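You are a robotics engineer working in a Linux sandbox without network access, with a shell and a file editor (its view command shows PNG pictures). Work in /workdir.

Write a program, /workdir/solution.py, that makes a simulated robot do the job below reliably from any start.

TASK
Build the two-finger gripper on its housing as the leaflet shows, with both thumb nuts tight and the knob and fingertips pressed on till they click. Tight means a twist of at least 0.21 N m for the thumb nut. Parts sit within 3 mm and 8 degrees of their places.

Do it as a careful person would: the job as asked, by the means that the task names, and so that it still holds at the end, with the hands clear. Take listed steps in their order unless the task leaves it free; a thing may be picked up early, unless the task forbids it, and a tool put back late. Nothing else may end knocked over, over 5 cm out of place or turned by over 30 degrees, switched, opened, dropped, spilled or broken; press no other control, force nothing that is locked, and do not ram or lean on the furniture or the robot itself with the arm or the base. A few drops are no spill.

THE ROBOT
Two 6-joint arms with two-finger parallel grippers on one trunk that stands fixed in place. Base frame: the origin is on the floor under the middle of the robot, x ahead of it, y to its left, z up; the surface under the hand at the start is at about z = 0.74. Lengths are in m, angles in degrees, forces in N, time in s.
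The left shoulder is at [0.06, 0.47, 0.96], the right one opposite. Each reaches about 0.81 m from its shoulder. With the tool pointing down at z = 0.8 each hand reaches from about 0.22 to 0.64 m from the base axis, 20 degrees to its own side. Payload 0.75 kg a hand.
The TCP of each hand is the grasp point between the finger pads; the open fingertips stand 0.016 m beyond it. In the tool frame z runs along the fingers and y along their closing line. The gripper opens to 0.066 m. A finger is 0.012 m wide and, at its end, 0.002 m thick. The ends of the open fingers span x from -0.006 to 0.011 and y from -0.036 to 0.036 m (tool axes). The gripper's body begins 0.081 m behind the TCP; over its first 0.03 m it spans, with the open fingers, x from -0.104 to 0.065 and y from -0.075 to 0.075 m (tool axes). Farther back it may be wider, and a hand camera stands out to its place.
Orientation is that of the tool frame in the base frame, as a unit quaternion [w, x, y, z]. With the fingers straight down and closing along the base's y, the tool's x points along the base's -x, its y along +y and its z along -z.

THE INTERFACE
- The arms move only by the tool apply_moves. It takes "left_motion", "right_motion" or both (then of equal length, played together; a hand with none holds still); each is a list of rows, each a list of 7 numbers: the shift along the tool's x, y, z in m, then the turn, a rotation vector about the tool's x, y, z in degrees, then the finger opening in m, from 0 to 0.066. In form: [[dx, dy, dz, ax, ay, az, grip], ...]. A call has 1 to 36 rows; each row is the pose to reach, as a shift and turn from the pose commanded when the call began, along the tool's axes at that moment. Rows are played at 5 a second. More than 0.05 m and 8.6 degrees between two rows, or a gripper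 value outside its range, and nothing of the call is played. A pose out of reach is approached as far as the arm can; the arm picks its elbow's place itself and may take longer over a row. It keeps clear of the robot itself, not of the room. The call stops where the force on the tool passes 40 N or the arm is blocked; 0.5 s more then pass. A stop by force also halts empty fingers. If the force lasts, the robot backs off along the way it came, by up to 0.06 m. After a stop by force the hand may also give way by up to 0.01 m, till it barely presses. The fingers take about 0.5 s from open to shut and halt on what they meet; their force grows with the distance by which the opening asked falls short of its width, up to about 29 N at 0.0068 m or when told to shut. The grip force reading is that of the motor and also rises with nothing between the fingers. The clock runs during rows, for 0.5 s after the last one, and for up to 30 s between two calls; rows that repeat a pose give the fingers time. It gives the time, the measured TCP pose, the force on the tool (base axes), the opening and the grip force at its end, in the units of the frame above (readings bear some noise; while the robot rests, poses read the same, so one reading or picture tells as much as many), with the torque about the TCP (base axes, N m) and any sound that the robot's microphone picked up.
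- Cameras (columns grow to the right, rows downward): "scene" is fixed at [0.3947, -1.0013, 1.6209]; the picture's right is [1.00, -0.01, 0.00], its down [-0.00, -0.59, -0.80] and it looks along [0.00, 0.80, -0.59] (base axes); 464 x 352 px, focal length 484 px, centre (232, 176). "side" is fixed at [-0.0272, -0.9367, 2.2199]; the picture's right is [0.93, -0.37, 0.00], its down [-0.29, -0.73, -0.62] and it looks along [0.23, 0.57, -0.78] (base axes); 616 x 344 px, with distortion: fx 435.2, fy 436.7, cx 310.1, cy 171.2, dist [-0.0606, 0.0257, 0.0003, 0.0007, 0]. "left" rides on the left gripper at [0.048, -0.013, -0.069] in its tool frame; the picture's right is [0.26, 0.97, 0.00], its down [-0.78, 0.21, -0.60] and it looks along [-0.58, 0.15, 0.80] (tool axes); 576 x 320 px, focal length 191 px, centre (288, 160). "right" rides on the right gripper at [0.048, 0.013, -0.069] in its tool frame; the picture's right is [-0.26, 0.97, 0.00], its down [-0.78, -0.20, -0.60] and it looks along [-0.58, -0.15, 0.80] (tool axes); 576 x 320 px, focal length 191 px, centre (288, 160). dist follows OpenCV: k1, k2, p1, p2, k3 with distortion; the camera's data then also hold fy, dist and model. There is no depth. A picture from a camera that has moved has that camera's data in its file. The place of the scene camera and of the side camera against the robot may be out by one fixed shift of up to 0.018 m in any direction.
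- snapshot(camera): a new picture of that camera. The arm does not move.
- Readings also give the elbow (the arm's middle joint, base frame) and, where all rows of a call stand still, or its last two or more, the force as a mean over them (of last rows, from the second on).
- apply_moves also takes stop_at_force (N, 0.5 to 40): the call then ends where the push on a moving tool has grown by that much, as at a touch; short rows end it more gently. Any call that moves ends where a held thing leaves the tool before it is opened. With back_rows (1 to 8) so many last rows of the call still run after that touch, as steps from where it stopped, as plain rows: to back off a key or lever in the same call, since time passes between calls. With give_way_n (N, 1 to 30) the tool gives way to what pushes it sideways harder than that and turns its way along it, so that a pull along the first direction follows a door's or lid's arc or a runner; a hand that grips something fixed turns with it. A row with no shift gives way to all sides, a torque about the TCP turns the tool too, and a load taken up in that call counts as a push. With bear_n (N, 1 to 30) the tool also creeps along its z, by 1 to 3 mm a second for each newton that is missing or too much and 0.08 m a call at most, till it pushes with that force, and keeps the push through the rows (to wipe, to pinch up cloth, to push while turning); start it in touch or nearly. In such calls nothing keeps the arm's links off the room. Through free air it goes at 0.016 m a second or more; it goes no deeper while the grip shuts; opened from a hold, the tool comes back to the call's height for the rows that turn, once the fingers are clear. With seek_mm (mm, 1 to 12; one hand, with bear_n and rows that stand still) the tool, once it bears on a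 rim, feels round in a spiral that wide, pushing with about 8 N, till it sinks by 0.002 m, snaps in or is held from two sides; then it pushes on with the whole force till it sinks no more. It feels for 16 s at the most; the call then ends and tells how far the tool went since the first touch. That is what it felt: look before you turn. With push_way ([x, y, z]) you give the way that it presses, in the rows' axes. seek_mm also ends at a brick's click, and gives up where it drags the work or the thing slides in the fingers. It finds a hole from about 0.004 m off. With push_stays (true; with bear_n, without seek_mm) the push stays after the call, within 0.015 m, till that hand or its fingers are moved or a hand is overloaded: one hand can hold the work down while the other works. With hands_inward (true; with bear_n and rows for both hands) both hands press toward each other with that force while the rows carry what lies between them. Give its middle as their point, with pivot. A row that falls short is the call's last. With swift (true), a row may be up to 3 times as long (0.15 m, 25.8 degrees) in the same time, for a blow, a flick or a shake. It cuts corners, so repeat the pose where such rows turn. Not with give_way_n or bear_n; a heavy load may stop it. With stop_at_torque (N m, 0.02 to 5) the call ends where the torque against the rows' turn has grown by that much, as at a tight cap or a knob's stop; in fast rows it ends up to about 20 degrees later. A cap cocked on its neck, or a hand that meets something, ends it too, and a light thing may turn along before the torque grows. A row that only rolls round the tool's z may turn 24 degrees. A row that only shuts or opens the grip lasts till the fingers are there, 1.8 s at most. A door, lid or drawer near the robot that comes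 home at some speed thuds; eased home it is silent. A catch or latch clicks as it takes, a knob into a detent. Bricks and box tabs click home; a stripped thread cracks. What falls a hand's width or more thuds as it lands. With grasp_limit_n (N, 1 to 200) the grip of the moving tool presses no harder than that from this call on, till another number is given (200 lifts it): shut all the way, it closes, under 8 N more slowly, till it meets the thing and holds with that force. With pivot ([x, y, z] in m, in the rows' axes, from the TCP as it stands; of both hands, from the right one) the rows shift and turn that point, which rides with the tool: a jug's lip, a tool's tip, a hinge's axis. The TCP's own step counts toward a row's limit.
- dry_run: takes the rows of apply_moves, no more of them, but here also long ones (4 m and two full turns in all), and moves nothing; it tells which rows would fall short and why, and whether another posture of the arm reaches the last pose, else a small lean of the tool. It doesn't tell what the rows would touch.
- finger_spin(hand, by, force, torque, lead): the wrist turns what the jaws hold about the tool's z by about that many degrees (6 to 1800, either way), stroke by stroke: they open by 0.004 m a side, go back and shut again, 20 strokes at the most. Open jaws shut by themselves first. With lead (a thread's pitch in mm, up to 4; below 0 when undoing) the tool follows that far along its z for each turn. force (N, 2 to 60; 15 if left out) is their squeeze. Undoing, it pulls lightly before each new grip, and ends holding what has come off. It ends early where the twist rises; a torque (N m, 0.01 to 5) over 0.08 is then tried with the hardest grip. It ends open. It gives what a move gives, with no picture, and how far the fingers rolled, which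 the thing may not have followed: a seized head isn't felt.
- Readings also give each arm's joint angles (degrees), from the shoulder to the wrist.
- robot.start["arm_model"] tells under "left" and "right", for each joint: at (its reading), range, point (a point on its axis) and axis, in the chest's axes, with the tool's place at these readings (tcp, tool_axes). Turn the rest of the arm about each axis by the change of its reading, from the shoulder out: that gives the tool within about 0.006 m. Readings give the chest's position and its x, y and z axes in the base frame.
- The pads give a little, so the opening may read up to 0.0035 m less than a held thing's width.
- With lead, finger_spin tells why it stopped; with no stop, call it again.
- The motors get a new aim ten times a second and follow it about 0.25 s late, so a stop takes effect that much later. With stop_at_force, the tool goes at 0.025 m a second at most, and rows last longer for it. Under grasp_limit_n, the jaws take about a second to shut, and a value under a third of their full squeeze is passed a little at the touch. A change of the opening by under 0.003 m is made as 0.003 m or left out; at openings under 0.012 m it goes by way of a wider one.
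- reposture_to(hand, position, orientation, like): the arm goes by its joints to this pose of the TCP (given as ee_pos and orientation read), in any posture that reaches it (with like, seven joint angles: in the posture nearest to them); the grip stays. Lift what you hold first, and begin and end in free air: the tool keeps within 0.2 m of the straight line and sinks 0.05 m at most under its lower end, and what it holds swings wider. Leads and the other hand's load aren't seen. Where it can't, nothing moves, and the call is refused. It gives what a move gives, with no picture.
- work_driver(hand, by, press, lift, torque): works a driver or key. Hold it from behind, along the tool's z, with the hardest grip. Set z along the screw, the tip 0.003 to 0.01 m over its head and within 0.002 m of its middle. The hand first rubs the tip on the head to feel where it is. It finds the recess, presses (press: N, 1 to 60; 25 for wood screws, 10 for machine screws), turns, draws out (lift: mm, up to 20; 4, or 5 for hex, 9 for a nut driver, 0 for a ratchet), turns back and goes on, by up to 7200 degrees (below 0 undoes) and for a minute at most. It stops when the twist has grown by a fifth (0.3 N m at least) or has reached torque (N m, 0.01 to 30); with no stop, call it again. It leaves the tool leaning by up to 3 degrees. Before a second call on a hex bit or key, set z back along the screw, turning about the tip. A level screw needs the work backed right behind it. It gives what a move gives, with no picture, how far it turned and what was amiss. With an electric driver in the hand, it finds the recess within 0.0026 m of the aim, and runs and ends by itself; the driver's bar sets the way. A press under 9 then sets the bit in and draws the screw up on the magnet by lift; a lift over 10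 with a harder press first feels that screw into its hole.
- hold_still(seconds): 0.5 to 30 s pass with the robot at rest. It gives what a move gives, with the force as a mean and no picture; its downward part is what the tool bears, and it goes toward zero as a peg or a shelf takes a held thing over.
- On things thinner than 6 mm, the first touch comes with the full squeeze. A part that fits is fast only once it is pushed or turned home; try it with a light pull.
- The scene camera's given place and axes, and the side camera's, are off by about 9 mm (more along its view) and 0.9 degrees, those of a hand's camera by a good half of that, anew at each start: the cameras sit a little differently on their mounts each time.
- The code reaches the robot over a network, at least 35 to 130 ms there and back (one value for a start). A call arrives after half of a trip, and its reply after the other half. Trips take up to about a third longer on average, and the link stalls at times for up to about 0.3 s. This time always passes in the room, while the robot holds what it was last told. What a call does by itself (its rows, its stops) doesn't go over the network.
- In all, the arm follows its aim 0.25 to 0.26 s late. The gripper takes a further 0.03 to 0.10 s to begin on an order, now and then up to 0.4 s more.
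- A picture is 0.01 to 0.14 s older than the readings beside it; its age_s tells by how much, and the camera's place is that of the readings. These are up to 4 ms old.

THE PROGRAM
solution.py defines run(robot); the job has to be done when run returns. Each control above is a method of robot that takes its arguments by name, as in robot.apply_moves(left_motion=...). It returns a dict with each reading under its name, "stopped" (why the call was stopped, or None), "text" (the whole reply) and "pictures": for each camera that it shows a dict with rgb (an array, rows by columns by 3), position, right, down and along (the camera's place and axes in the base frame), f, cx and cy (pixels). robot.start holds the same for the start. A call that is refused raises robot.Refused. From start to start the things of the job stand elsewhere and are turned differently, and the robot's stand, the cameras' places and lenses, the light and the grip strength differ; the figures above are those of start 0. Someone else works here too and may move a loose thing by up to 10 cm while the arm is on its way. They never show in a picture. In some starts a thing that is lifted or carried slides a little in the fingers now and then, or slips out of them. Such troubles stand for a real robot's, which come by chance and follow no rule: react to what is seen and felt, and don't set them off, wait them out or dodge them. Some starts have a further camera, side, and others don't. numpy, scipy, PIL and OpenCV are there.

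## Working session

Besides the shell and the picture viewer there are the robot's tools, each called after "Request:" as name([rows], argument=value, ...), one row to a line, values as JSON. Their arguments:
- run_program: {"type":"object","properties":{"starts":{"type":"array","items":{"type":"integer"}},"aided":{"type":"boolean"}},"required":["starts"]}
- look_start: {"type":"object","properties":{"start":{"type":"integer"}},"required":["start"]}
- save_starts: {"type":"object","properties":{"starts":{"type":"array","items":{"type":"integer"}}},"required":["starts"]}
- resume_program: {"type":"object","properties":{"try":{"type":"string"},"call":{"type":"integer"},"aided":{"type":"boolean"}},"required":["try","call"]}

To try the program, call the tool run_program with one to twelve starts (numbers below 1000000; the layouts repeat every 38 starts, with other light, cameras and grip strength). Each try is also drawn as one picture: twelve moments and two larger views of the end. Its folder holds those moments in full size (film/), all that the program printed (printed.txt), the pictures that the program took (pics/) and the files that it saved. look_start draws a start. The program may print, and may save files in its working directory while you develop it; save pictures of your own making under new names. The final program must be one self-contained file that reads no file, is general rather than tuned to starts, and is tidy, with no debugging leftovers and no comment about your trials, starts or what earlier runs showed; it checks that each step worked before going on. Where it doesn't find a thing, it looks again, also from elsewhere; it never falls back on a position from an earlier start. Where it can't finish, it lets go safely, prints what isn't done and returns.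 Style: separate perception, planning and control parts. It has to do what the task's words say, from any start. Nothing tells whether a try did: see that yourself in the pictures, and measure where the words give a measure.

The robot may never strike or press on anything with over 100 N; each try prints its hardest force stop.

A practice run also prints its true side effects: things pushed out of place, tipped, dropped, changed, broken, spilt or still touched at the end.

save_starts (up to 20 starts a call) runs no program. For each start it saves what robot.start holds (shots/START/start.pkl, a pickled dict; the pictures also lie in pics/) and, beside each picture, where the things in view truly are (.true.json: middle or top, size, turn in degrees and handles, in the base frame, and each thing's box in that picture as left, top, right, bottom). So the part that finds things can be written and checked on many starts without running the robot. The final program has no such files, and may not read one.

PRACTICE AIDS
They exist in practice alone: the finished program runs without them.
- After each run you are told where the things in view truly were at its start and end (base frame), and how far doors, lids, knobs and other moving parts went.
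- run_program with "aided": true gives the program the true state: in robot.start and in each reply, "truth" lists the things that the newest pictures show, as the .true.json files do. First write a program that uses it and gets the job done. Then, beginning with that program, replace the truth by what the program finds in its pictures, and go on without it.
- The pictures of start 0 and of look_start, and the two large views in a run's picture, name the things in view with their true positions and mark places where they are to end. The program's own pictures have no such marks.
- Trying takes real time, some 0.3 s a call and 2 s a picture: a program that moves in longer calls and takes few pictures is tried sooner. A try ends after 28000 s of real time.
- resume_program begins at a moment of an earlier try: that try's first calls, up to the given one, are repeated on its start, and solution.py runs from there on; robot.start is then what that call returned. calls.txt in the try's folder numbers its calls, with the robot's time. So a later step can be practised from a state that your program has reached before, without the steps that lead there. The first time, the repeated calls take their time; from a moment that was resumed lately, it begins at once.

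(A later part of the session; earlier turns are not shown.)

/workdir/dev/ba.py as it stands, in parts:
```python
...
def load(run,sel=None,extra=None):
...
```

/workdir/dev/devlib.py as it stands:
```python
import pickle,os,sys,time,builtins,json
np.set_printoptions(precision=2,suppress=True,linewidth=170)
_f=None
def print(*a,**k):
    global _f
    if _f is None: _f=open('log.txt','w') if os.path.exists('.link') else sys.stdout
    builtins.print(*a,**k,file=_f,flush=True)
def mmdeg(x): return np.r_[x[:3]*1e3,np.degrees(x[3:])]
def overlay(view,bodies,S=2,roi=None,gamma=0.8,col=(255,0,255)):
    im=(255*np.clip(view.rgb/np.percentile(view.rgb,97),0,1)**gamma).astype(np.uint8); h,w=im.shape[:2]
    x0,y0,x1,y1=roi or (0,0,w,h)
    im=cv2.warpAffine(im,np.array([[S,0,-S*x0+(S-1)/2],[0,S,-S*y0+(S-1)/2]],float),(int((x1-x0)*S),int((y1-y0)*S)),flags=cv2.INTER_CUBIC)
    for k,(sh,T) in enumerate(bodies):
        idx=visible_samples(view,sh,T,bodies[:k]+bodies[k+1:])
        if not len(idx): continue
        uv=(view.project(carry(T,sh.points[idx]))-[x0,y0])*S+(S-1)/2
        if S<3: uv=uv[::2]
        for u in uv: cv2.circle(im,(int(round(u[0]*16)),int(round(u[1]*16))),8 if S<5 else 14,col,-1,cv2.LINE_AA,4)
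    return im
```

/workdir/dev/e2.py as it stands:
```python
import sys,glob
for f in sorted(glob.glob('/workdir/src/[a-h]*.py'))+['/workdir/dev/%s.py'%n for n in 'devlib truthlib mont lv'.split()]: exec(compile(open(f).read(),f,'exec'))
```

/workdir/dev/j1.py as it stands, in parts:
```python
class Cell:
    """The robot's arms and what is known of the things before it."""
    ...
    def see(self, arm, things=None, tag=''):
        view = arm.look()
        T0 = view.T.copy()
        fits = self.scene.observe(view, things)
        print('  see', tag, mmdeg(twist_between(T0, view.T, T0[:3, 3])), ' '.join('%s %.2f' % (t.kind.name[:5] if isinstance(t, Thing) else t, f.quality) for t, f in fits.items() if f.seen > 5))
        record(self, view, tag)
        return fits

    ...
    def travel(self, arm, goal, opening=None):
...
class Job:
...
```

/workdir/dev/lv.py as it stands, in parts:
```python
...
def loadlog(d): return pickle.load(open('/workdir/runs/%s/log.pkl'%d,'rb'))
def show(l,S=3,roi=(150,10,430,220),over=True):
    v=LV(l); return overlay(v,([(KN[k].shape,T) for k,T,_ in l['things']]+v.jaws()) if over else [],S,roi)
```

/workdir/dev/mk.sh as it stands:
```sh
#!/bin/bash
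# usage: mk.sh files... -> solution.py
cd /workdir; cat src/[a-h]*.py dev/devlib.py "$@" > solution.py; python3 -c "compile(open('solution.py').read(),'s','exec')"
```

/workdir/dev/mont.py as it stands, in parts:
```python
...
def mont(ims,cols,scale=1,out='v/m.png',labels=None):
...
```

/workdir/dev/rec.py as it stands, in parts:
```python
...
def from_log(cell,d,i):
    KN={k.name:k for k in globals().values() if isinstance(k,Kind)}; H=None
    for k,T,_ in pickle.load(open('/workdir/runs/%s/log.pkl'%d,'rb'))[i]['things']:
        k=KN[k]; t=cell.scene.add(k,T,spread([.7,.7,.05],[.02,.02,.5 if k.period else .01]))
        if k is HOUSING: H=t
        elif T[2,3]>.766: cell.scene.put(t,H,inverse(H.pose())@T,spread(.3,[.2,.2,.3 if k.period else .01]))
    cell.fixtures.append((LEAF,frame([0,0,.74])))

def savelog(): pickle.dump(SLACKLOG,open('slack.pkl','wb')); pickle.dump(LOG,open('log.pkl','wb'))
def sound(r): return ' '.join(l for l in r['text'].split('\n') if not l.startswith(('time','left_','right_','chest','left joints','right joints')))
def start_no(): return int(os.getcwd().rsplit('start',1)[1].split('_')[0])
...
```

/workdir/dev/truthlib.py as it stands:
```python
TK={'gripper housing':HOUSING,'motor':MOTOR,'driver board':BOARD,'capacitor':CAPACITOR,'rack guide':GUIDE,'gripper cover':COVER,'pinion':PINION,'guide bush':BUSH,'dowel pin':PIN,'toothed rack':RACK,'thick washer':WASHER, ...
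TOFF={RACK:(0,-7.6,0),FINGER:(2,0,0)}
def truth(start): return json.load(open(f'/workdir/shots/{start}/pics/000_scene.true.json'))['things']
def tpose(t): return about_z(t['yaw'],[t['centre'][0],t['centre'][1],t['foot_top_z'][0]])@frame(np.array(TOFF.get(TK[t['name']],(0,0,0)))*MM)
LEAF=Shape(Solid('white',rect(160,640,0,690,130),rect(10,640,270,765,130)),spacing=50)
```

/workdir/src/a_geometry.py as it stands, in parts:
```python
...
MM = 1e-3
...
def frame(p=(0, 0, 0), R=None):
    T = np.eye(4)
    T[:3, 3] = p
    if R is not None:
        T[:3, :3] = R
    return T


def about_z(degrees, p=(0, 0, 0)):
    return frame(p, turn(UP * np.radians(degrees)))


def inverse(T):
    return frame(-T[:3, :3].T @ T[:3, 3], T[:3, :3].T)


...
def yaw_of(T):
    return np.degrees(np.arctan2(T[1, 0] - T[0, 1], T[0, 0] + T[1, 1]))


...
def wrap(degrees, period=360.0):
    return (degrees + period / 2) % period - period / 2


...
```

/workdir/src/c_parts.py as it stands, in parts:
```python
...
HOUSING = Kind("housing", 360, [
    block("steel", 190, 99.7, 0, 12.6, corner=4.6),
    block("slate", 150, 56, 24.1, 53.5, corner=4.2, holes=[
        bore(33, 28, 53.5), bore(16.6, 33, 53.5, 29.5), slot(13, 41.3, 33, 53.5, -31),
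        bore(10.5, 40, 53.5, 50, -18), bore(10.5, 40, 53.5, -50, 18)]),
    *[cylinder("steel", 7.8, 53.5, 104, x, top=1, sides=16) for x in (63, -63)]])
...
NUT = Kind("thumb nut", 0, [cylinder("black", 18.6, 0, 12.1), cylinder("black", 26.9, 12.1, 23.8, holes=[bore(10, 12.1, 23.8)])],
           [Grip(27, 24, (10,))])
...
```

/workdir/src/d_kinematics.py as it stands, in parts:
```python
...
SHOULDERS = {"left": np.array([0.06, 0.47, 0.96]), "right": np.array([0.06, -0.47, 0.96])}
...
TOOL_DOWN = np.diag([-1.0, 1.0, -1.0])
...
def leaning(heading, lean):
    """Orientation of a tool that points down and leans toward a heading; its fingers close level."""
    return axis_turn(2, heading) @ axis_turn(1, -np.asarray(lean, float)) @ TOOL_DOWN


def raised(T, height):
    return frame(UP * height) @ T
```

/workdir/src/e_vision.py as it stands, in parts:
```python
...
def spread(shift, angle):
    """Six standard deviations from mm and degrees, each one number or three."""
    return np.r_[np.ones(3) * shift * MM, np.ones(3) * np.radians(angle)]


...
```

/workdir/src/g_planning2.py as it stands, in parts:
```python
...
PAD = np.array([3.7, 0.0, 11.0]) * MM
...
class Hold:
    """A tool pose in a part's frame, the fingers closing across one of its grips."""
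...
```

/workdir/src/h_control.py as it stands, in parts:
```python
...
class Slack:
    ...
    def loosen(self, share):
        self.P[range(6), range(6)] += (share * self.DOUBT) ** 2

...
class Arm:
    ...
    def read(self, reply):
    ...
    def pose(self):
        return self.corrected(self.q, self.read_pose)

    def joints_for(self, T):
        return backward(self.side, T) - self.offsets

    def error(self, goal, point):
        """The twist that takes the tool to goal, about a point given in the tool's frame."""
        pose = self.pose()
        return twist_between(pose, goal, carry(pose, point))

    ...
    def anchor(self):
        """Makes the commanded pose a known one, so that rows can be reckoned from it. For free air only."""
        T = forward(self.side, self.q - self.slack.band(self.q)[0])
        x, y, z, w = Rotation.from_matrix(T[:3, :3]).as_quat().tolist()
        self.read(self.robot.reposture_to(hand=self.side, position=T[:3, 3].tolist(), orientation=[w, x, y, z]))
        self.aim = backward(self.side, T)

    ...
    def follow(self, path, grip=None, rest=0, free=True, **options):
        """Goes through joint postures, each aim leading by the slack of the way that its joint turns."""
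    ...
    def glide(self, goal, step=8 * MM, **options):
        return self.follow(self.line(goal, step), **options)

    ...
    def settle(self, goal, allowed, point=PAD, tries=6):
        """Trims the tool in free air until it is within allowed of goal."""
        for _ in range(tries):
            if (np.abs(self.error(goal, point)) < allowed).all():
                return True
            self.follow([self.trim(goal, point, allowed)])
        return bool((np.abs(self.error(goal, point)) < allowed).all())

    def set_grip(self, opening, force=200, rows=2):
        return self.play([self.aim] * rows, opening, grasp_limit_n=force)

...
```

```bash
cd /workdir; ls runs | tail -2; grep -v '^  see' runs/021*/log.txt | cut -c1-300
```

```text
020_start15
021_start15
INSTALL washer right lean 8 w 0.023 cost 1.6
  closed 21.8 25.1 [-0.26  0.39  0.75 -0.24  0.35  0.25]
  in hand [ 0.89 -0.02  0.23 -0.1  -0.34  0.05] opening 21.8
  entry [-0.1   0.17 -1.3   0.03  0.03  0.08]
  lower 13.1/0(-0.2,-0.2)2 12.2/2(-1.0,-0.8)-0 10.1/2(0.2,0.4)2 8.3/3(0.5,-0.0)1 5.5/3(0.3,0.4)3 2.8/2(0.3,0.4)3
  DOWN washer [-0.33 -0.25  2.29  0.36 -0.18  0.05] tool [0.09 0.05]
  SEATED washer [ 0.01 -0.06 -0.31  0.03  0.03  0.  ] 0.69
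INSTALL washer left lean 0 w 0.023 cost 0.8
  closed 21.8 25.3 [ 0.69  0.23  0.96 -0.02 -0.22 -0.08]
  in hand [ 0.34 -0.04  0.12 -0.11 -0.14  0.02] opening 21.8
  entry [-0.39  0.14 -0.76 -0.23 -0.2  -0.07]
  lower 11.2/-1(-0.4,0.4)-2 8.0/-1(-0.3,1.3)2 5.0/-1(0.2,-0.1)1 3.2/1(0.2,0.1)3
  DOWN washer [ 0.42 -0.39  2.97  0.13 -0.02  0.12] tool [-0.57  0.01]
  SEATED washer [-0.08  0.11  0.9  -0.   -0.02 -0.  ] 0.71
INSTALL thumb nut right lean 8 w 0.027 cost 0.4
  closed 26.6 25.0 [ 0.35  0.93  1.56  0.54 -0.59 -0.06]
  in hand [-0.88 -0.07  0.14  0.04  1.22 -0.01] opening 26.6
  entry [-0.38  0.23  0.49  0.19  0.18  0.09]
  lower 6.8/-0(0.4,-0.0)5 6.7/2(0.5,0.1)2 6.6/5(0.8,0.4)15
  DOWN thumb nut [ 0.21  0.06  6.58 -0.14  0.09  0.1 ] tool [-1.19 -0.16]
  first stroke 120 [ -9.7 -13.    0.9] [ 0.24 -0.22  0.04] 
  strokes 0 296.0 -16.0
  stroke 0 312.0 z 102.2 q 0.69 [-0.54  1.47  0.76] M0 0.05 g 26.6 
      [-2.53  0.72  0.26 -0.33] F[-0.7 -3.2  3.1] M[-0.28 -0.06  0.05] lag6 0.7 
      [-1.68  2.08  0.87 -0.06] F[ 4.4  3.6 -3.3] M[-0.08  0.19  0.03] lag6 0.4 
      open M [0.   0.04 0.  ]
  stroke 1 624.0 z 101.5 q 0.67 [-0.16 -0.39  1.68] M0 -0.04 g 26.3 
      [-1.72  1.68  1.94 -0.2 ] F[-4.5 -7.7 -0.6] M[ 0.04 -0.02  0.04] lag6 0.5 
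      [-1.71  1.41  2.23  0.02] F[ 5.4  7.7 -7.7] M[-0.19  0.13  0.07] lag6 0.4 
      open M [ 0.14 -0.11  0.02]
  stroke 2 936.0 z 100.5 q 0.67 [-0.28 -0.7  -0.27] M0 -0.01 g 26.3 
      [-1.21  1.8  -0.01 -0.34] F[ 2.1  3.8 -3.5] M[-0.18  0.13  0.08] lag6 0.6 
      [-2.    0.74  0.32  0.09] F[  1.3   0.2 -12.2] M[-0.1   0.07  0.07] lag6 0.3 
      open M [ 0.1  -0.08  0.  ]
  stroke 3 1248.0 z 99.4 q 0.68 [ 0.74 -0.54  0.51] M0 -0.05 g 27.0 
      [-1.98  1.07  0.98 -0.13] F[-5.8 -9.5 -3.2] M[-0.03 -0.08  0.06] lag6 0.4 
      [-1.6   2.08  1.51 -0.34] F[ 4.7  5.5 -4.5] M[-0.17  0.19  0.09] lag6 0.7 
      open M [-0.14  0.09  0.04]
  stroke 4 1560.0 z 98.3 q 0.67 [ 0.48 -0.55  1.42] M0 -0.04 g 26.6 
      [-1.72  1.47  1.63 -0.11] F[ 7.5 10.1 -5.1] M[-0.17  0.21  0.05] lag6 0.5 
      [-0.95  2.54  2.08 -0.17] F[ -4.4  -7.8 -16.3] M[ 0.06 -0.07  0.07] lag6 0.5 
      open M [ 0.14 -0.11  0.03]
  stroke 5 1872.0 z 97.4 q 0.67 [ 0.2  -0.57  0.13] M0 -0.03 g 0.0 
      [-1.63  1.23  0.68 -0.04] F[ 4.2  5.3 -8.4] M[-0.11  0.22  0.05] lag6 0.5 
      [ 4.29 -9.42 -2.57 -1.69] F[2.3 1.4 1.3] M[-0.12  0.01 -0.01] lag6 0.0 stopped in row 19 (right hand): the held thing left the tool; the commanded pose is now the measured one
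      open M [ 0.22 -0.05  0.03]
  stroke 6 2184.0 z 97.4 q 0.00 [-39.68  38.34  -4.95] M0 0.02 g 0.0 
      [ 31.56 -33.58  -3.36  -4.26] F[ 0.1 -0.1  1.2] M[-0.02  0.03  0.02] lag6 0.1 stops so far: 1
      [ 33.29 -32.02  -6.36  -4.14] F[-2.5 -4.9 -2.6] M[ 0.18 -0.1  -0.01] lag6 0.1 stops so far: 1
      open M [ 0.16 -0.06 -0.01]
  stroke 7 2496.0 z 97.4 q 0.02 [10.55 -8.42 -0.02] M0 0.01 g 0.0 
      [ 8.32 -9.67 -3.76 -1.2 ] F[5.9 7.7 0. ] M[-0.05  0.05 -0.01] lag6 0.1 stops so far: 1
      [10.45 -8.92 -0.07 -1.32] F[-4.7 -6.2 -0.6] M[ 0.15 -0.05 -0.01] lag6 0.2 stops so far: 1
      open M [-0.17  0.12  0.01]
  stroke 8 2808.0 z 97.4 q 0.02 [ 5.11 -5.63 -2.65] M0 0.05 g 0.0 
      [ 6.22 -7.08 -3.65 -1.02] F[ 6.1  9.4 -0.1] M[-0.2   0.09  0.03] lag6 0.2 stops so far: 1
      [ 7.03 -6.8  -0.71 -0.8 ] F[-4.7 -6.3 -0.8] M[ 0.17 -0.07 -0.01] lag6 -0.1 stops so far: 1
      open M [ 0.09 -0.08  0.01]
  stroke 9 3120.0 z 97.4 q 0.06 [ 1.99 -3.37 -0.81] M0 -0.03 g 0.0 
      [ 5.84 -4.75  1.04 -0.52] F[-3.3 -6.4 -0.9] M[ 0.19 -0.04  0.03] lag6 -0.1 stops so far: 1
      [ 5.29 -4.71 -3.39 -0.55] F[ 0.4  0.  -3.6] M[ 0.12 -0.03  0.01] lag6 -0.1 stops so far: 1
      open M [ 0.07 -0.13  0.01]
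  SEATED thumb nut [-0. -0.  0.  0.  0.  0.] 0.11
INSTALL thumb nut right lean 36 w 0.027 cost 10.4
  closed 27.0 24.7 [-2.47 -1.17 -5.5  -1.08  0.45  1.8 ]
  in hand [-0.66  0.03  0.11  0.3   0.68 -0.03] opening 27.0
  entry [ 7.09 -4.24 -0.52  0.27 -0.28 -1.08]
  lower 8.1/0(1.5,-0.7)-1stops so far: 1 2.3/-3(-5.4,0.8)1stops so far: 1 -0.1/0(-1.6,0.5)3stops so far: 1 -0.0/3(-0.8,1.4)4stops so far: 1 -0.0/5(-0.6,2.0)7stops so far: 1
  DOWN thumb nut [-1.28  1.36 -1.02 -0.97  0.64  0.36] tool [0.25 1.78]
  first stroke 40 [ -4.2 -12.9   0.7] [ 0.12 -0.01  0.09] stops so far: 1
  strokes 43 200.0 104.0
  stroke 0 96.0 z 102.3 q 0.14 [-0.4   0.54  0.62] M0 0.01 g 0.0 
      [ 6.71 -2.94 -1.47 -0.55] F[ 4.   6.8 -1.8] M[-0.04  0.05 -0.03] lag6 -0.1 stops so far: 1
      [ 6.42 -2.87  0.27 -1.21] F[ -3.8 -11.5   1.6] M[ 0.02 -0.03  0.05] lag6 0.4 stops so far: 1
      open M [ 0.12 -0.06  0.13]
  stroke 1 192.0 z 102.3 q 0.14 [0.17 0.2  0.01] M0 0.05 g 0.0 
      [ 6.46 -4.22 -0.72 -0.84] F[ 5.6  9.7 -2.4] M[-0.15  0.1  -0.01] lag6 0.7 stops so far: 1
      [ 5.98 -3.68  0.87 -0.82] F[ -3.9 -12.5   0.1] M[0.11 0.01 0.14] lag6 -0.0 stops so far: 1
      open M [-0.09  0.04 -0.08]
  stroke 2 288.0 z 102.3 q 0.14 [ 5.23 -2.54  0.22] M0 0.0 g 0.0 
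      [ 5.97 -2.59 -1.67 -0.82] F[ 5.5  8.7 -2.2] M[-0.15  0.09 -0.01] lag6 1.0 stops so far: 1
      [ 5.16 -2.38  0.31 -0.92] F[ -3.2 -12.6   1.1] M[0.08 0.03 0.08] lag6 0.5 stops so far: 1
      open M [-0.06  0.06 -0.06]
  stroke 3 384.0 z 102.3 q 0.14 [ 0.22  0.7  -1.15] M0 0.09 g 0.0 
      [ 6.05 -3.03 -0.72 -0.49] F[ 4.9  8.5 -1.8] M[-0.13  0.1  -0.02] lag6 -0.0 stops so far: 1
      [ 5.74 -2.96  0.9  -0.84] F[ -2.9 -13.5   0.6] M[0.14 0.02 0.1 ] lag6 0.0 stops so far: 1
      open M [ 0.11 -0.02  0.1 ]
  stroke 4 480.0 z 102.3 q 0.15 [-3.6   1.86  1.61] M0 0.1 g 0.0 
      [ 5.39 -2.79 -1.25 -0.42] F[ 5.1  9.3 -2. ] M[-0.16  0.07  0.  ] lag6 0.0 stops so far: 1
      [ 5.23 -2.49  0.6  -0.7 ] F[ -4.  -13.4   0.5] M[0.11 0.02 0.14] lag6 -0.1 stops so far: 1
      open M [ 0.14 -0.06  0.05]
  stroke 5 576.0 z 102.3 q 0.15 [-0.    0.72  0.78] M0 -0.13 g 0.0 
      [ 4.73 -2.1  -1.27 -0.42] F[ 5.3  8.  -2.4] M[-0.05  0.07  0.01] lag6 0.5 stops so far: 1
      [ 5.08 -2.12 -0.41 -0.72] F[ -4.9 -11.9   0.4] M[0.06 0.03 0.08] lag6 0.5 stops so far: 1
      open M [-0.03  0.05 -0.06]
  stroke 6 672.0 z 102.3 q 0.13 [ 0.13 -0.58 -0.94] M0 0.05 g 0.0 
      [ 5.09 -1.87 -0.68 -0.67] F[ 5.9 10.4 -1.2] M[-0.14  0.09  0.03] lag6 0.8 stops so far: 1
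      [ 6.11 -2.63  2.04 -0.78] F[ -3.7 -12.4   0.7] M[0.07 0.03 0.04] lag6 0.2 stops so far: 1
      open M [-0.06  0.03 -0.02]
  stroke 7 768.0 z 102.3 q 0.13 [-0.93  0.37  0.63] M0 -0.14 g 0.0 
      [ 5.33 -2.66 -0.58 -0.85] F[ 6.3  9.2 -1.5] M[-0.16  0.08  0.  ] lag6 1.1 stops so far: 1
      [ 5.93 -3.09  0.85 -0.91] F[ -3.2 -13.3   0.3] M[ 0.04 -0.01  0.08] lag6 0.9 stops so far: 1
      open M [0.1  0.   0.09]
  stroke 8 864.0 z 102.3 q 0.14 [-2.09  0.17  0.94] M0 0.08 g 0.0 
      [ 5.64 -1.26 -0.83 -0.6 ] F[ 6.3  9.6 -2.7] M[-0.15  0.1   0.  ] lag6 1.5 stops so far: 1
      [ 5.26 -2.3  -0.06 -0.86] F[ -3.1 -11.7   0.3] M[ 0.05 -0.01  0.09] lag6 0.3 stops so far: 1
      open M [ 0.11 -0.03  0.13]
  stroke 9 960.0 z 102.3 q 0.14 [3.42 0.41 5.01] M0 0.07 g 0.0 
      [ 4.31 -1.63 -2.22 -0.44] F[ 5.2 10.  -2.4] M[-0.17  0.11  0.  ] lag6 1.2 stops so far: 1
      [ 4.31 -1.47 -0.25 -0.6 ] F[ -4.2 -12.9   1.3] M[ 0.06 -0.01  0.02] lag6 0.4 stops so far: 1
      open M [ 0.11 -0.05  0.12]
  stroke 10 1056.0 z 102.3 q 0.15 [ 1.06 -0.44  1.94] M0 0.1 g 0.0 
      [ 4.75 -1.04 -1.37 -0.45] F[ 5.5  9.1 -1.8] M[-0.14  0.12  0.01] lag6 1.2 stops so far: 1
      [ 4.88 -0.83 -0.17 -0.59] F[ -4.  -11.8   0.2] M[0.1  0.   0.09] lag6 0.1 stops so far: 1
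      open M [ 0.09 -0.04  0.11]
  stroke 11 1152.0 z 102.3 q 0.15 [ 3.49 -2.26  0.67] M0 0.03 g 0.0 
      [ 3.82 -2.45 -2.12 -0.15] F[ 6.2  9.5 -1.4] M[-0.15  0.1  -0.01] lag6 -0.0 stops so far: 1
      [ 3.62 -1.67 -1.34 -0.41] F[ -3.9 -12.1   0.5] M[ 0.03 -0.05  0.1 ] lag6 0.5 stops so far: 1
      open M [ 0.09 -0.05  0.12]
  stroke 12 1248.0 z 102.3 q 0.12 [ 2.13 -2.92  0.2 ] M0 -0.09 g 0.0 
      [ 2.2  -1.49 -0.54 -0.38] F[ 5.9  9.2 -2.3] M[-0.13  0.08  0.02] lag6 1.6 stops so far: 1
      [ 2.97 -0.91  1.81 -0.51] F[ -3.3 -13.    0.5] M[0.07 0.02 0.06] lag6 0.4 stops so far: 1
      open M [ 0.15 -0.02  0.14]
  stroke 13 1344.0 z 102.3 q 0.12 [ 1.67 -0.52  1.6 ] M0 0.13 g 0.0 
      [ 2.36 -2.   -2.17 -0.13] F[ 5.4  9.3 -1.8] M[-0.16  0.02  0.02] lag6 0.4 stops so far: 1
      [ 2.64 -0.83 -0.4  -0.45] F[ -4.4 -12.5   0.6] M[ 0.07 -0.01  0.02] lag6 0.3 stops so far: 1
      open M [ 0.11 -0.06  0.15]
  stroke 14 1440.0 z 102.3 q 0.15 [-1.59  2.64  4.83] M0 0.09 g 0.0 
      [ 2.61 -1.36 -1.39 -0.41] F[ 5.9  9.5 -2.3] M[-0.14  0.08 -0.01] lag6 0.8 stops so far: 1
      [ 3.74 -1.22  0.45 -0.59] F[ -4.  -12.1   0.5] M[0.07 0.08 0.09] lag6 0.5 stops so far: 1
      open M [ 0.13 -0.02  0.13]
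  stroke 15 1536.0 z 102.3 q 0.15 [ 3.38 -1.66  1.73] M0 0.09 g 0.0 
      [ 2.2  -1.46 -0.6  -0.18] F[ 6.1 10.7 -1.8] M[-0.12  0.08  0.  ] lag6 0.8 stops so far: 1
      [ 2.8  -0.21 -0.45 -0.37] F[ -4.1 -12.    0.3] M[ 0.07 -0.06  0.08] lag6 0.5 stops so far: 1
      open M [-0.09  0.08 -0.1 ]
  stroke 16 1632.0 z 102.3 q 0.15 [-0.73 -0.34 -0.04] M0 0.04 g 0.0 
      [ 2.08 -1.84 -0.31 -0.14] F[ 4.3  8.  -3. ] M[-0.01  0.02 -0.02] lag6 0.4 stops so far: 1
      [ 3.31 -0.82  0.3  -0.48] F[ -4.  -11.9   0. ] M[ 0.05 -0.02  0.05] lag6 0.3 stops so far: 1
      open M [ 0.13 -0.06  0.13]
  stroke 17 1728.0 z 102.3 q 0.15 [-0.46  0.45 -0.71] M0 0.0 g 0.0 
      [ 2.87 -1.51 -0.63 -0.24] F[ 6.1  9.8 -2. ] M[-0.15  0.1   0.03] lag6 0.9 stops so far: 1
      [ 3.79 -1.36  2.38 -0.52] F[ -3.4 -11.5  -0.6] M[0.08 0.01 0.03] lag6 0.2 stops so far: 1
      open M [ 0.12 -0.04  0.09]
  stroke 18 1824.0 z 102.3 q 0.13 [ 0.57 -0.4   0.4 ] M0 -0.1 g 0.0 
      [ 3.16 -2.6  -1.33 -0.14] F[ 5.6 10.  -1.9] M[-0.13  0.05 -0.01] lag6 0.4 stops so far: 1
      [ 2.99 -1.11 -0.07 -0.05] F[ -4.2 -13.4   0. ] M[ 0.08 -0.04  0.1 ] lag6 0.1 stops so far: 1
      open M [-0.11  0.05 -0.14]
  stroke 19 1920.0 z 102.3 q 0.13 [-0.72  0.48  0.16] M0 0.02 g 0.0 
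      [ 2.71 -2.73 -1.26 -0.19] F[ 6.1  9.9 -1.7] M[-0.15  0.07  0.01] lag6 0.6 stops so far: 1
      [ 4.01 -2.2  -0.22 -0.53] F[ -3.3 -12.3   0.4] M[0.05 0.01 0.08] lag6 -0.0 stops so far: 1
      open M [ 0.11 -0.06  0.14]
  stroke 20 2016.0 z 102.3 q 0.15 [-0.28 -0.95 -0.29] M0 -0.07 g 0.0 
      [ 3.67 -2.24 -0.03 -0.18] F[ 6.1 10.2 -2.1] M[-0.14  0.11 -0.03] lag6 0.4 stops so far: 1
      [ 3.62 -2.45  0.67  0.05] F[-2.9 -9.5  1.8] M[0.   0.04 0.02] lag6 0.1 stops so far: 1
      open M [-0.07  0.03 -0.07]
  stroke 21 2112.0 z 102.3 q 0.15 [-0.52 -0.05  1.07] M0 0.01 g 0.0 
      [ 3.54 -1.99 -1.77 -0.37] F[ 5.3  9.2 -2.1] M[-0.12  0.07 -0.03] lag6 1.2 stops so far: 1
      [ 3.95 -1.9  -0.75 -0.24] F[ -4.5 -12.4   0.7] M[ 0.1  -0.04  0.07] lag6 0.3 stops so far: 1
      open M [-0.14  0.05 -0.08]
  stroke 22 2208.0 z 102.3 q 0.14 [-0.92  0.06  2.45] M0 0.02 g 0.0 
      [ 2.16 -1.18 -1.09 -0.1 ] F[ 5.2 10.7 -2.6] M[-0.17  0.09  0.02] lag6 0.4 stops so far: 1
      [ 3.2  -1.99 -0.36 -0.44] F[ -3.7 -12.7   0.3] M[0.06 0.02 0.05] lag6 0.4 stops so far: 1
      open M [ 0.13 -0.01  0.16]
  stroke 23 2304.0 z 102.3 q 0.14 [-0.2   0.62 -0.24] M0 -0.11 g 0.0 
      [ 2.81 -1.73 -0.92 -0.17] F[ 5.9 10.1 -2.3] M[-0.15  0.09 -0.02] lag6 0.8 stops so far: 1
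      [ 2.73 -0.55  0.37  0.07] F[ -3.5 -12.7   0.8] M[0.1  0.   0.09] lag6 0.4 stops so far: 1
      open M [-0.08  0.05 -0.13]
  stroke 24 2400.0 z 102.3 q 0.15 [-0.59 -0.33 -1.32] M0 -0.14 g 0.0 
      [ 3.83 -2.22 -0.1  -0.37] F[ 6.7  9.7 -2.9] M[-0.11  0.06 -0.01] lag6 1.0 stops so far: 1
      [ 3.69 -1.51  0.22 -0.33] F[ -4.6 -11.3   0.4] M[0.07 0.02 0.04] lag6 0.6 stops so far: 1
      open M [ 0.12 -0.02  0.12]
  stroke 25 2496.0 z 102.3 q 0.15 [-0.07  0.47  0.36] M0 0.11 g 0.0 
      [ 3.35 -2.1  -1.09 -0.14] F[ 5.7 10.5 -1.6] M[-0.16  0.08  0.01] lag6 0.5 stops so far: 1
      [ 3.68 -1.98  0.6  -0.32] F[ -3.8 -12.5   1.1] M[ 0.06 -0.05  0.08] lag6 0.2 stops so far: 1
      open M [ 0.12 -0.02  0.11]
  stroke 26 2592.0 z 102.3 q 0.14 [ 0.9  -0.35  0.02] M0 0.07 g 0.0 
      [ 3.   -2.82 -1.7  -0.25] F[ 6.9  9.8 -2. ] M[-0.12  0.11 -0.02] lag6 0.1 stops so far: 1
      [ 3.52 -1.53  0.08 -0.39] F[ -4.2 -12.7   0.6] M[ 0.03 -0.04  0.08] lag6 0.2 stops so far: 1
      open M [-0.02  0.02 -0.02]
  stroke 27 2688.0 z 102.3 q 0.14 [-0.96  0.45  0.61] M0 -0.02 g 0.0 
      [ 3.19 -2.36 -1.99 -0.34] F[ 6.  10.3 -1.2] M[-0.15  0.08  0.  ] lag6 1.4 stops so far: 1
      [ 4.51 -2.97 -0.61 -0.52] F[ -3.5 -11.9   0. ] M[ 0.05 -0.02  0.06] lag6 0.5 stops so far: 1
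      open M [-0.06  0.   -0.07]
  stroke 28 2784.0 z 102.3 q 0.14 [-0.4   1.01  1.14] M0 -0.11 g 0.0 
      [ 3.21 -1.78 -0.73 -0.12] F[ 6.2  9.1 -2.2] M[-0.11  0.11 -0.01] lag6 0.6 stops so far: 1
      [ 3.82 -1.07  0.11 -0.43] F[ -2.5 -12.    1.3] M[0.05 0.03 0.06] lag6 0.5 stops so far: 1
      open M [ 0.15 -0.04  0.11]
  stroke 29 2880.0 z 102.3 q 0.14 [ 0.19  0.95 -0.18] M0 0.13 g 0.0 
      [ 3.44 -2.84 -0.87 -0.16] F[ 5.7  9.5 -2.7] M[-0.16  0.1   0.01] lag6 1.1 stops so far: 1
      [ 3.58 -1.29  0.97 -0.31] F[ -3.9 -11.3   0.3] M[ 0.08 -0.01  0.1 ] lag6 -0.3 stops so far: 1
      open M [ 0.14 -0.02  0.11]
  stroke 30 2976.0 z 102.3 q 0.15 [ 0.43 -0.65  0.73] M0 0.05 g 0.0 
      [ 2.67 -2.96 -1.39 -0.26] F[ 5.5  9.9 -1.3] M[-0.15  0.12 -0.02] lag6 1.0 stops so far: 1
      [ 3.43 -3.13  0.21 -0.46] F[ -4.3 -12.3   1.2] M[0.14 0.01 0.08] lag6 0.6 stops so far: 1
      open M [ 0.1  -0.01  0.09]
  SEATED thumb nut [ 0. -0.  0.  0.  0.  0.] 0.21
INSTALL finger right lean -8 w 0.02 cost 4.1
  closed 19.2 25.6 [-0.65  0.41  0.13  0.45 -0.54  0.06]
  in hand [-0.71  0.03 -0.91 -0.14  0.51  0.  ] opening 19.2
  entry [ 2.21 -1.33 -0.22 -0.15 -0.1  -0.06]
  lower 15.5/-2(2.9,-3.2)1stops so far: 1 10.3/-3(-2.8,-1.0)2stops so far: 1 7.5/-0(4.0,-2.2)2stops so far: 1 7.1/2(-1.4,2.2)1stops so far: 1 4.9/2(3.5,-2.2)-0stops so far: 1 -0.3/-0(-2.5,1.4)0stops so far: 1 -0.6/2(1.0,-0.2)1stops so far: 1 -0.6/5(1.0,0.3)9stops so far: 1
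  DOWN finger [-2.45  1.75 -0.96 -0.28 -0.48  0.42] tool [ 1.61 -2.44]
  SEATED finger [0. 0. 0. 0. 0. 0.] 0.04
RESTAGE finger right -8 [ 0.24 -0.02  0.74] 45.0 left 0
  closed 7.0 25.0 [ 1.5  -0.66  0.27  0.18  0.18 -0.38]
  in hand [-1.46 -0.04 -0.03 -0.    0.08 -0.42] opening 7.0
  lower 1.8/-0(0.2,-1.7)1stops so far: 1 -0.1/1(0.6,-0.1)1stops so far: 1 -0.3/3(1.5,0.8)8stops so far: 1 -0.4/5(1.4,1.4)12stops so far: 1
INSTALL finger left lean 0 w 0.02 cost 0.3
  closed 19.2 25.1 [ 0.04 -0.02  0.32  0.04 -0.04 -0.19]
  in hand [ 1.03 -0.09 -0.04 -0.04 -0.36 -0.14] opening 19.2
  entry [-0.02  0.17  1.07  0.09  0.03 -0.01]
  lower 16.3/-0(-0.3,-0.1)2stops so far: 1 13.8/-0(-0.8,0.5)-0stops so far: 1 12.8/1(0.1,-0.0)3stops so far: 1 8.0/-1(-0.4,1.3)-0stops so far: 1 4.4/-1(0.3,0.2)-0stops so far: 1 3.0/1(0.6,-0.3)2stops so far: 1 0.4/1(-0.5,0.5)2stops so far: 1 0.1/3(-0.4,0.4)10stops so far: 1
  DOWN finger [-0.94 -2.06 -0.12  0.18 -0.07 -0.05] tool [-2.07 -0.93]
  SEATED finger [ 0.18 -0.15  1.64  0.06  0.    0.22] 0.63
INSTALL fingertip left lean 15 w 0.021 cost 1.7
  closed 20.4 24.7 [-0.55 -0.27  0.13  0.42  0.22 -0.14]
  in hand [-0.43 -0.02 -0.08 -0.24 -0.29  0.12] opening 20.4
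  entry [-0.25 -0.18 -0.56  0.02  0.15 -0.14]
  lower 14.5/1(0.1,0.2)0stops so far: 1 11.0/0(-0.7,-0.6)3stops so far: 1 9.2/1(-0.3,-0.0)1stops so far: 1 .. -4.4/0(0.5,-0.2)3stops so far: 1 -4.8/2(0.6,-0.2)2stops so far: 1 -8.6/1(0.1,0.0)4stops so far: 1 -12.0/-0(-0.3,0.3)-0stops so far: 1 -13.3/1(0.2,-0.1)3stops so far: 1 -15.9/1(0.2,0.3)2stops
  DOWN fingertip [  0.29  -0.38 -21.96   0.04  -0.11   0.23] tool [5.14 0.42]
  SEATED fingertip [-0.  0.  0.  0.  0.  0.] 0.17
INSTALL fingertip right lean -22 w 0.021 cost 6.3
  closed 20.4 25.1 [ 0.22  0.64  0.41  0.5   0.46 -0.49]
  in hand [ 0.38  0.17  0.1   0.1  -0.23  0.14] opening 20.4
  entry [ 1.55 -1.58 -3.48  0.08 -0.09 -0.17]
  lower 17.0/1(1.5,0.1)1stops so far: 1 13.1/-0(-0.5,0.8)6stops so far: 1 13.3/3(0.2,1.2)1stops so far: 1 .. 2.1/-1(0.1,-0.0)3stops so far: 1 1.7/2(0.3,0.4)0stops so far: 1 1.4/4(1.1,0.9)1stops so far: 1 1.2/7(2.4,2.6)13stops so far: 1 1.3/9(2.4,2.6)13stops so far: 1 1.2/12(2.7,3.0)15stops so far: 1
  DOWN fingertip [-0.99 -1.68  0.12 -0.28 -0.45  0.15] tool [-1.49 -1.01]
  SEATED fingertip [ 0.29 -0.41  2.37  0.38  0.22  0.28] 0.74
```

```bash
cd /workdir && grep '^  lower' runs/021*/log.txt | tail -1 | sed 's/stops so far: 1//g'; cat > /tmp/a.py <<'E'
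exec(open('dev/e2.py').read())
L=loadlog('021_start15'); D=pickle.load(open('runs/021_start15/slack.pkl','rb'))
st=[i for i,l in enumerate(L) if l['tag']=='stroke']; print(st[:8])
for d in D:
    if st[5]<d['n']<=st[6]+1: print(d['n'],d['t'],len(d['aims']),d['q'].round(1),(d['aims'][-1]-d['q']).round(1),d['F'],d['M'],d['g'],d['ok'])
mont([show(L[i],2,(150,20,430,220),True) for i in st[4:7]],3)
E
python3 /tmp/a.py; grep -n snapshot runs/021_start15/calls.txt | awk 'NR>=118 && NR<=128' | tr '\n' ';'; head -3 runs/021_start15/calls.txt
```

```text
  lower 17.0/1(1.5,0.1)1 13.1/-0(-0.5,0.8)6 13.3/3(0.2,1.2)1 .. 2.1/-1(0.1,-0.0)3 1.7/2(0.3,0.4)0 1.4/4(1.1,0.9)1 1.2/7(2.4,2.6)13 1.3/9(2.4,2.6)13 1.2/12(2.7,3.0)15 1.4/14(2.7,3.4)8 -0.0/15(2.6,3.8)17heard: snap 
[27, 28, 29, 30, 31, 32, 33, 34]
33 737.6 1 [  54.3   47.6   51.8   -3.2   79.5 -148.1] [ 0.2 -0.3  0.1 -0.2 -0.1 -0.1] [1.7 1.6 2.2] [ 0.05 -0.03  0.01] 0.0407 True
33 738.5 1 [  54.5   48.    51.8   -2.9   79.7 -149.9] [ 0.2 -0.5  0.2  0.1 -0.1 -0. ] [-1.7 -3.2  0.4] [ 0.15 -0.15 -0.03] 0.0407 True
33 739.7 2 [  54.3   48.    51.8   -3.    79.9 -150. ] [ 0.4 -0.6  0.2  0.2 -0.4  0.1] [ 1.1 -1.5  5.8] [-0.11 -0.07 -0.03] 0.0263 True
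33 744.7 21 [54.1 48.  52.  -2.6 79.5  8.9] [ 0.  -2.9 -0.3  0.2 -0.3  0.5] [ 4.2  5.3 -8.4] [-0.11  0.22  0.05] 0.0263 True
33 749.5 19 [ 55.   47.6  52.1  -1.8  78.2 159.9] [-0.7 -2.5  0.  -0.6  0.9  1.5] [2.3 1.4 1.3] [-0.12  0.01 -0.01] 0.0 False
33 750.8 2 [ 55.1  47.6  52.1  -1.9  78.3 159.9] [-0.1 -0.   0.   0.1 -0.1  0. ] [-2.2 -3.3 -0.9] [ 0.22 -0.05  0.03] 0.0407 True
33 755.6 21 [  50.3   47.2   52.4   -5.7   80.5 -141.5] [ 4.   0.1 -0.3  3.3 -1.2 -1.5] [  9.  -18.8   5.6] [-0.31 -0.05 -0.36] 0.0359 True
34 757.0 1 [  50.1   47.3   52.3   -5.7   80.3 -146. ] [ 6.1  0.6 -0.5  3.5 -1.3 -1.9] [ 10.5 -24.1   7.1] [-0.23  0.16 -0.38] 0.0355 True
34 757.9 1 [  50.1   47.3   52.3   -5.6   80.2 -148.2] [ 7.4  0.8  0.   4.6 -1.3 -1.8] [ 15.4 -24.6   8.1] [-0.34 -0.16 -0.3 ] 0.0355 True
34 758.8 1 [  49.9   47.1   52.5   -5.9   80.4 -148.6] [ 8.3  1.1 -0.1  5.9 -1.6 -2.5] [-1.5 -3.4  7.1] [ 0.17 -0.07  0.17] 0.0396 False
34 760.0 2 [  50.    47.2   52.4   -5.9   80.3 -148.5] [-0.1 -0.   0.1 -0.   0.  -0.1] [-5.6 -8.2 -2.4] [0.06 0.01 0.02] 0.0 True
34 765.1 22 [57.8 48.3 50.5  0.5 78.6  8.1] [-0.1  0.1  0.7 -0.   0.1  0.1] [ 0.1 -0.1  1.2] [-0.02  0.03  0.02] 0.0 True
34 769.8 20 [ 57.8  47.7  51.1   0.6  78.7 160.1] [-0.1 -1.6  0.6 -0.1 -0.1  0.1] [-2.5 -4.9 -2.6] [ 0.18 -0.1  -0.01] 0.0 True
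34 771.0 2 [ 57.8  47.7  50.9   0.7  78.9 160.2] [-0.1 -1.6  0.7 -0.2 -0.2 -0. ] [-3.  -3.8 -3.2] [ 0.16 -0.06 -0.01] 0.0414 True
34 775.9 21 [  57.8   48.2   51.2    0.5   78.4 -143.7] [-0.1  0.2  0.5 -0.   0.3 -0.5] [2.1 2.8 1.9] [-0.07  0.06  0.02] 0.0414 True
575:575 624.9 s snapshot;581:581 637.9 s snapshot;583:583 639.5 s snapshot;592:592 659.2 s snapshot;601:601 678.9 s snapshot;610:610 698.3 s snapshot;619:619 717.8 s snapshot;627:627 736.5 s snapshot;635:635 755.8 s snapshot;644:644 776.0 s snapshot;653:653 796.0 s snapshot;1 0.8 s reposture_to
2 1.7 s reposture_to
3 4.7 s apply_moves
```

```bash
cd /workdir && sed -i "s/'left joints','right joints'/'left joints','right joints','stops so far'/" dev/rec.py && cat > dev/r4.py <<'E'
def tools(nut,heads,lean,x=3.7,depth=12):
    L=Hold(NUT.grips[0],0,lean,depth).local@frame([PAD[0]-x*MM,0,0])
    return np.array([nut@about_z(a)@L for a in heads])
def run(robot):
    robot.apply_moves(right_motion=[[0,0,-.015,0,0,0,.05],[0,0,-.04,0,0,0,.05]])
    robot.start['pictures']={s:robot.snapshot(camera=s)['pictures'][s] for s in SHOULDERS}
    robot.start.update({k:v for k,v in robot.hold_still(seconds=.5).items() if k!='pictures'})
    cell=Cell(robot); from_log(cell,'021_start15',32); job=Job(cell); H=job.housing=[t for t in cell.scene.things if t.kind is HOUSING][0]
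    part=[t for t in cell.scene.things if t.kind is NUT and t.parent][0]; arm=cell.arms['right']
    def nut(): return H.pose()@frame([.063,0,part.local[2,3]])
    def heading(): return yaw_of(inverse(nut())@arm.pose()@TOOL_DOWN)
    def come(h,lean,x):
        cell.travel(arm,raised(tools(nut(),[h],lean,x)[0],25*MM),.043); cell.scene.loosen(part,spread([.01,.01,.5],.01)); f=cell.see(arm,tag='nut')
        assert f[part].quality>.5
        T=tools(nut(),[h],lean,x)[0]; arm.glide(T); arm.settle(T,spread([.8,.8,1.5],1),tries=4); arm.set_grip(0)
        print('come',h,lean,'z %.2f'%(part.local[2,3]*1e3),mmdeg(arm.error(T,PAD)),arm.opening,arm.reply['right_grip_force'],arm.moment,'housing',H.pose()[:2,3]*1e3,yaw_of(H.pose()))
    def leave():
        arm.set_grip(.045); print('  open',arm.moment[2],'h %.1f'%heading(),sound(arm.reply)); arm.glide(raised(arm.pose(),25*MM),free=False); arm.anchor()
    def stroke(h0,h1,lean,x,step=8,**o):
        T=tools(nut(),np.arange(h0,h1-.1,-step) if h1<h0 else np.arange(h0,h1+.1,step),lean,x); t=arm.reply['time']
        ok=arm.follow([arm.joints_for(t) for t in T[1:]],free=False,**o); h=heading()
        print('stroke',h0,h1,ok,'h %.1f'%h,mmdeg(arm.error(tools(nut(),[h],lean,x)[0],PAD))[:3],arm.force,arm.moment,arm.opening,sound(arm.reply),'%.1fs'%(arm.reply['time']-t)); return ok
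    def slow(h0,lean,x,way,n,step):
        out=[]
        for k in range(1,n+1):
            h=h0+way*step*k; arm.follow([arm.joints_for(tools(nut(),[h],lean,x)[0])],free=False); hh=h+wrap(heading()-h)
            e=arm.error(tools(nut(),[hh],lean,x)[0],PAD)[:3]*1e3; out.append('%.0f:%.1f M%.2f e%.1f F%.0f%s'%(step*k,way*(hh-h0),arm.moment[2],np.hypot(*e[:2]),np.hypot(*arm.force[:2]),sound(arm.reply)))
            if np.hypot(*e[:2])>4.5: break
        print('  slow',' | '.join(out))
    try:
        c=H.pose()[:3,3]; s=SHOULDERS['right']; h=np.degrees(np.arctan2(*(c-s)[1::-1]))
        for dh,back,z in((0,.04,.96),(50,.03,.95),(-50,.03,.94)):
            R=leaning(h+dh,10); cell.travel(arm,frame(np.r_[c[:2],z]+back*R[:,0]*[1,1,0],R),.066); cell.see(arm,None,'cal')
        m=143
        for k in range(3):
            come(m+150,0,0.5); ok=stroke(m+150,m-146,0,.5,stop_at_torque=0.1); leave()
            if not ok: break
        come(m,0,3); slow(m,0,3,-1,12,1.5); leave()
        come(m,0,3); slow(m,0,3,1,10,1.5); stroke(m+15,m+95,0,3); leave()
        for k in range(4):
            come(m+40,29,3.7); ok=stroke(m+40,m-40,29,3.7,stop_at_torque=0.1); leave()
            if not ok: break
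        come(m+8,29,3.7); slow(m+8,29,3.7,-1,10,2); leave()
        come(m,0,3); slow(m,0,3,1,10,1.5); stroke(m+15,m+55,0,3); leave()
        come(m+40,29,3.7); stroke(m+40,m-40,29,3.7,step=3,stop_at_torque=0.3); leave()
        come(m,0,3); slow(m,0,3,1,10,1.5); stroke(m+15,m+55,0,3); leave()
        come(m+40,0,2); stroke(m+40,m-40,0,2,step=3,stop_at_torque=0.3); leave()
        come(m,0,3); slow(m,0,3,1,10,1.5); leave()
    except Exception:
        import traceback; print(traceback.format_exc())
    savelog()
E
dev/mk.sh dev/truthlib.py dev/rec.py dev/j1.py dev/r4.py
```

```text
(no output)
```

Request:
resume_program(try="021_start15", call=627)

```text
start 15: the program ran to its end; ended at 763 s after 18 calls; force stops 0; side effects: gripper nut is still touched; picture: runs/022_start15/film.png
truly, at the start (base frame, m): gripper housing middle [0.396, 0.038, 0.792], turned -90.0 degrees; motor middle [0.288, 0.251, 0.772], turned -118.0 degrees; driver board middle [0.36, 0.454, 0.756], turned -9.0 degrees; capacitor middle [0.199, 0.27, 0.756], turned -19.0 degrees; rack guide middle [0.333, 0.349, 0.755], turned -9.0 degrees; gripper cover middle [0.479, 0.238, 0.744], turned -98.0 degrees; pinion middle [0.395, 0.205, 0.76], turned 32.0 degrees; guide bush middle [0.494, 0.038, 0.748], turned 177.0 degrees; dowel pin middle [0.28, -0.113, 0.753], turned -48.0 degrees; toothed rack middle [0.251, -0.041, 0.76], turned 89.0 degrees; thick washer middle [0.233, 0.099, 0.766], turned -74.0 degrees; gripper finger middle [0.196, -0.106, 0.772], turned -82.0 degrees; dowel pin middle [0.315, 0.057, 0.753], turned 16.0 degrees; toothed rack middle [0.412, -0.12, 0.76], turned -154.0 degrees; thick washer middle [0.246, 0.055, 0.766], turned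 -74.0 degrees; gripper finger middle [0.561, -0.343, 0.772], turned 4.0 degrees
truly, at the end (base frame, m): gripper housing middle [0.395, 0.038, 0.792], turned -90.0 degrees; rack guide middle [0.395, 0.038, 0.809], turned -90.0 degrees; gripper cover middle [0.395, 0.038, 0.828], turned -90.0 degrees; guide bush middle [0.395, 0.038, 0.833], turned 176.0 degrees; toothed rack middle [0.387, 0.036, 0.831], turned 90.0 degrees; thick washer middle [0.396, 0.101, 0.834], turned 44.0 degrees; gripper finger middle [0.196, -0.106, 0.772], turned -82.0 degrees; toothed rack middle [0.403, 0.04, 0.831], turned -91.0 degrees; thick washer middle [0.395, -0.025, 0.834], turned -165.0 degrees; gripper finger middle [0.561, -0.343, 0.772], turned 4.0 degrees; pinion knob middle [0.395, 0.037, 0.85], turned 123.0 degrees; thumb nut middle [0.395, -0.025, 0.848], turned -8.0 degrees; fingertip middle [0.464, -0.243, 0.751], turned -89.0 degrees; thumb nut middle [0.554, -0.003, 0.752], turned -76.0 degrees; fingertip middle [0.296, -0.038, 0.751], turned -59.0 degrees; small parts holder middle [0.227, 0.117, 0.755], turned -74.0 degrees
```

```bash
cd /workdir; ls runs | tail -1; grep -v '^  see' runs/022*/log.txt | cut -c1-420 | sed 's/; the commanded pose is now the measured one//'
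```

```text
022_start15
come 293 0 z 96.94 [-0.94  0.21  0.22  0.04  0.11 -0.02] 0.0263 25.1 [-0.25  0.17 -0.02] housing [395.48  38.25] -90.18278968252062
Traceback (most recent call last):
  File "solution.py", line 1488, in run
    come(m+150,0,0.5); ok=stroke(m+150,m-146,0,.5,stop_at_torque=0.1); leave()
                          ~~~~~~^^^^^^^^^^^^^^^^^^^^^^^^^^^^^^^^^^^^^
  File "solution.py", line 1473, in stroke
    ok=arm.follow([arm.joints_for(t) for t in T[1:]],free=False,**o); h=heading()
                                                                        ~~~~~~~^^
  File "solution.py", line 1463, in heading
    def heading(): return yaw_of(inverse(nut())@arm.pose()@TOOL_DOWN)
                                 ~~~~~~~~~~~~~~~~~~~~~~~~~^~~~~~~~~~
ValueError: matmul: Input operand 1 has a mismatch in its core dimension 0, with gufunc signature (n?,k),(k,m?)->(n?,m?) (size 3 is different from 4)
```

```bash
cd /workdir && sed -i 's/yaw_of(inverse(nut())@arm.pose()@TOOL_DOWN)/yaw_of((inverse(nut())@arm.pose())[:3,:3]@TOOL_DOWN)/' dev/r4.py && dev/mk.sh dev/truthlib.py dev/rec.py dev/j1.py dev/r4.py
```

```text
(no output)
```

Request:
resume_program(try="021_start15", call=627)

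```text
start 15: the program ran to its end; ended at 957 s after 184 calls; force stops 0; side effects: none; picture: runs/023_start15/film.png
truly, at the start (base frame, m): gripper housing middle [0.396, 0.038, 0.792], turned -90.0 degrees; motor middle [0.288, 0.251, 0.772], turned -118.0 degrees; driver board middle [0.36, 0.454, 0.756], turned -9.0 degrees; capacitor middle [0.199, 0.27, 0.756], turned -19.0 degrees; rack guide middle [0.333, 0.349, 0.755], turned -9.0 degrees; gripper cover middle [0.479, 0.238, 0.744], turned -98.0 degrees; pinion middle [0.395, 0.205, 0.76], turned 32.0 degrees; guide bush middle [0.494, 0.038, 0.748], turned 177.0 degrees; dowel pin middle [0.28, -0.113, 0.753], turned -48.0 degrees; toothed rack middle [0.251, -0.041, 0.76], turned 89.0 degrees; thick washer middle [0.233, 0.099, 0.766], turned -74.0 degrees; gripper finger middle [0.196, -0.106, 0.772], turned -82.0 degrees; dowel pin middle [0.315, 0.057, 0.753], turned 16.0 degrees; toothed rack middle [0.412, -0.12, 0.76], turned -154.0 degrees; thick washer middle [0.246, 0.055, 0.766], turned -74.0 degrees; gripper finger middle [0.561, -0.343, 0.772], turned 4.0 degrees
truly, at the end (base frame, m): gripper housing middle [0.394, 0.037, 0.792], turned -91.0 degrees; rack guide middle [0.394, 0.037, 0.809], turned -91.0 degrees; gripper cover middle [0.394, 0.038, 0.828], turned -91.0 degrees; guide bush middle [0.393, 0.038, 0.833], turned 177.0 degrees; toothed rack middle [0.386, 0.035, 0.831], turned 89.0 degrees; thick washer middle [0.395, 0.1, 0.834], turned 44.0 degrees; gripper finger middle [0.196, -0.106, 0.772], turned -82.0 degrees; toothed rack middle [0.401, 0.04, 0.831], turned -91.0 degrees; thick washer middle [0.393, -0.026, 0.834], turned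 -166.0 degrees; gripper finger middle [0.561, -0.343, 0.772], turned 4.0 degrees; pinion knob middle [0.393, 0.037, 0.85], turned 122.0 degrees; thumb nut middle [0.394, -0.026, 0.848], turned -9.0 degrees; fingertip middle [0.464, -0.243, 0.751], turned -89.0 degrees; thumb nut middle [0.554, -0.003, 0.752], turned -76.0 degrees; fingertip middle [0.296, -0.038, 0.751], turned -59.0 degrees; small parts holder middle [0.227, 0.117, 0.755], turned -74.0 degrees
```

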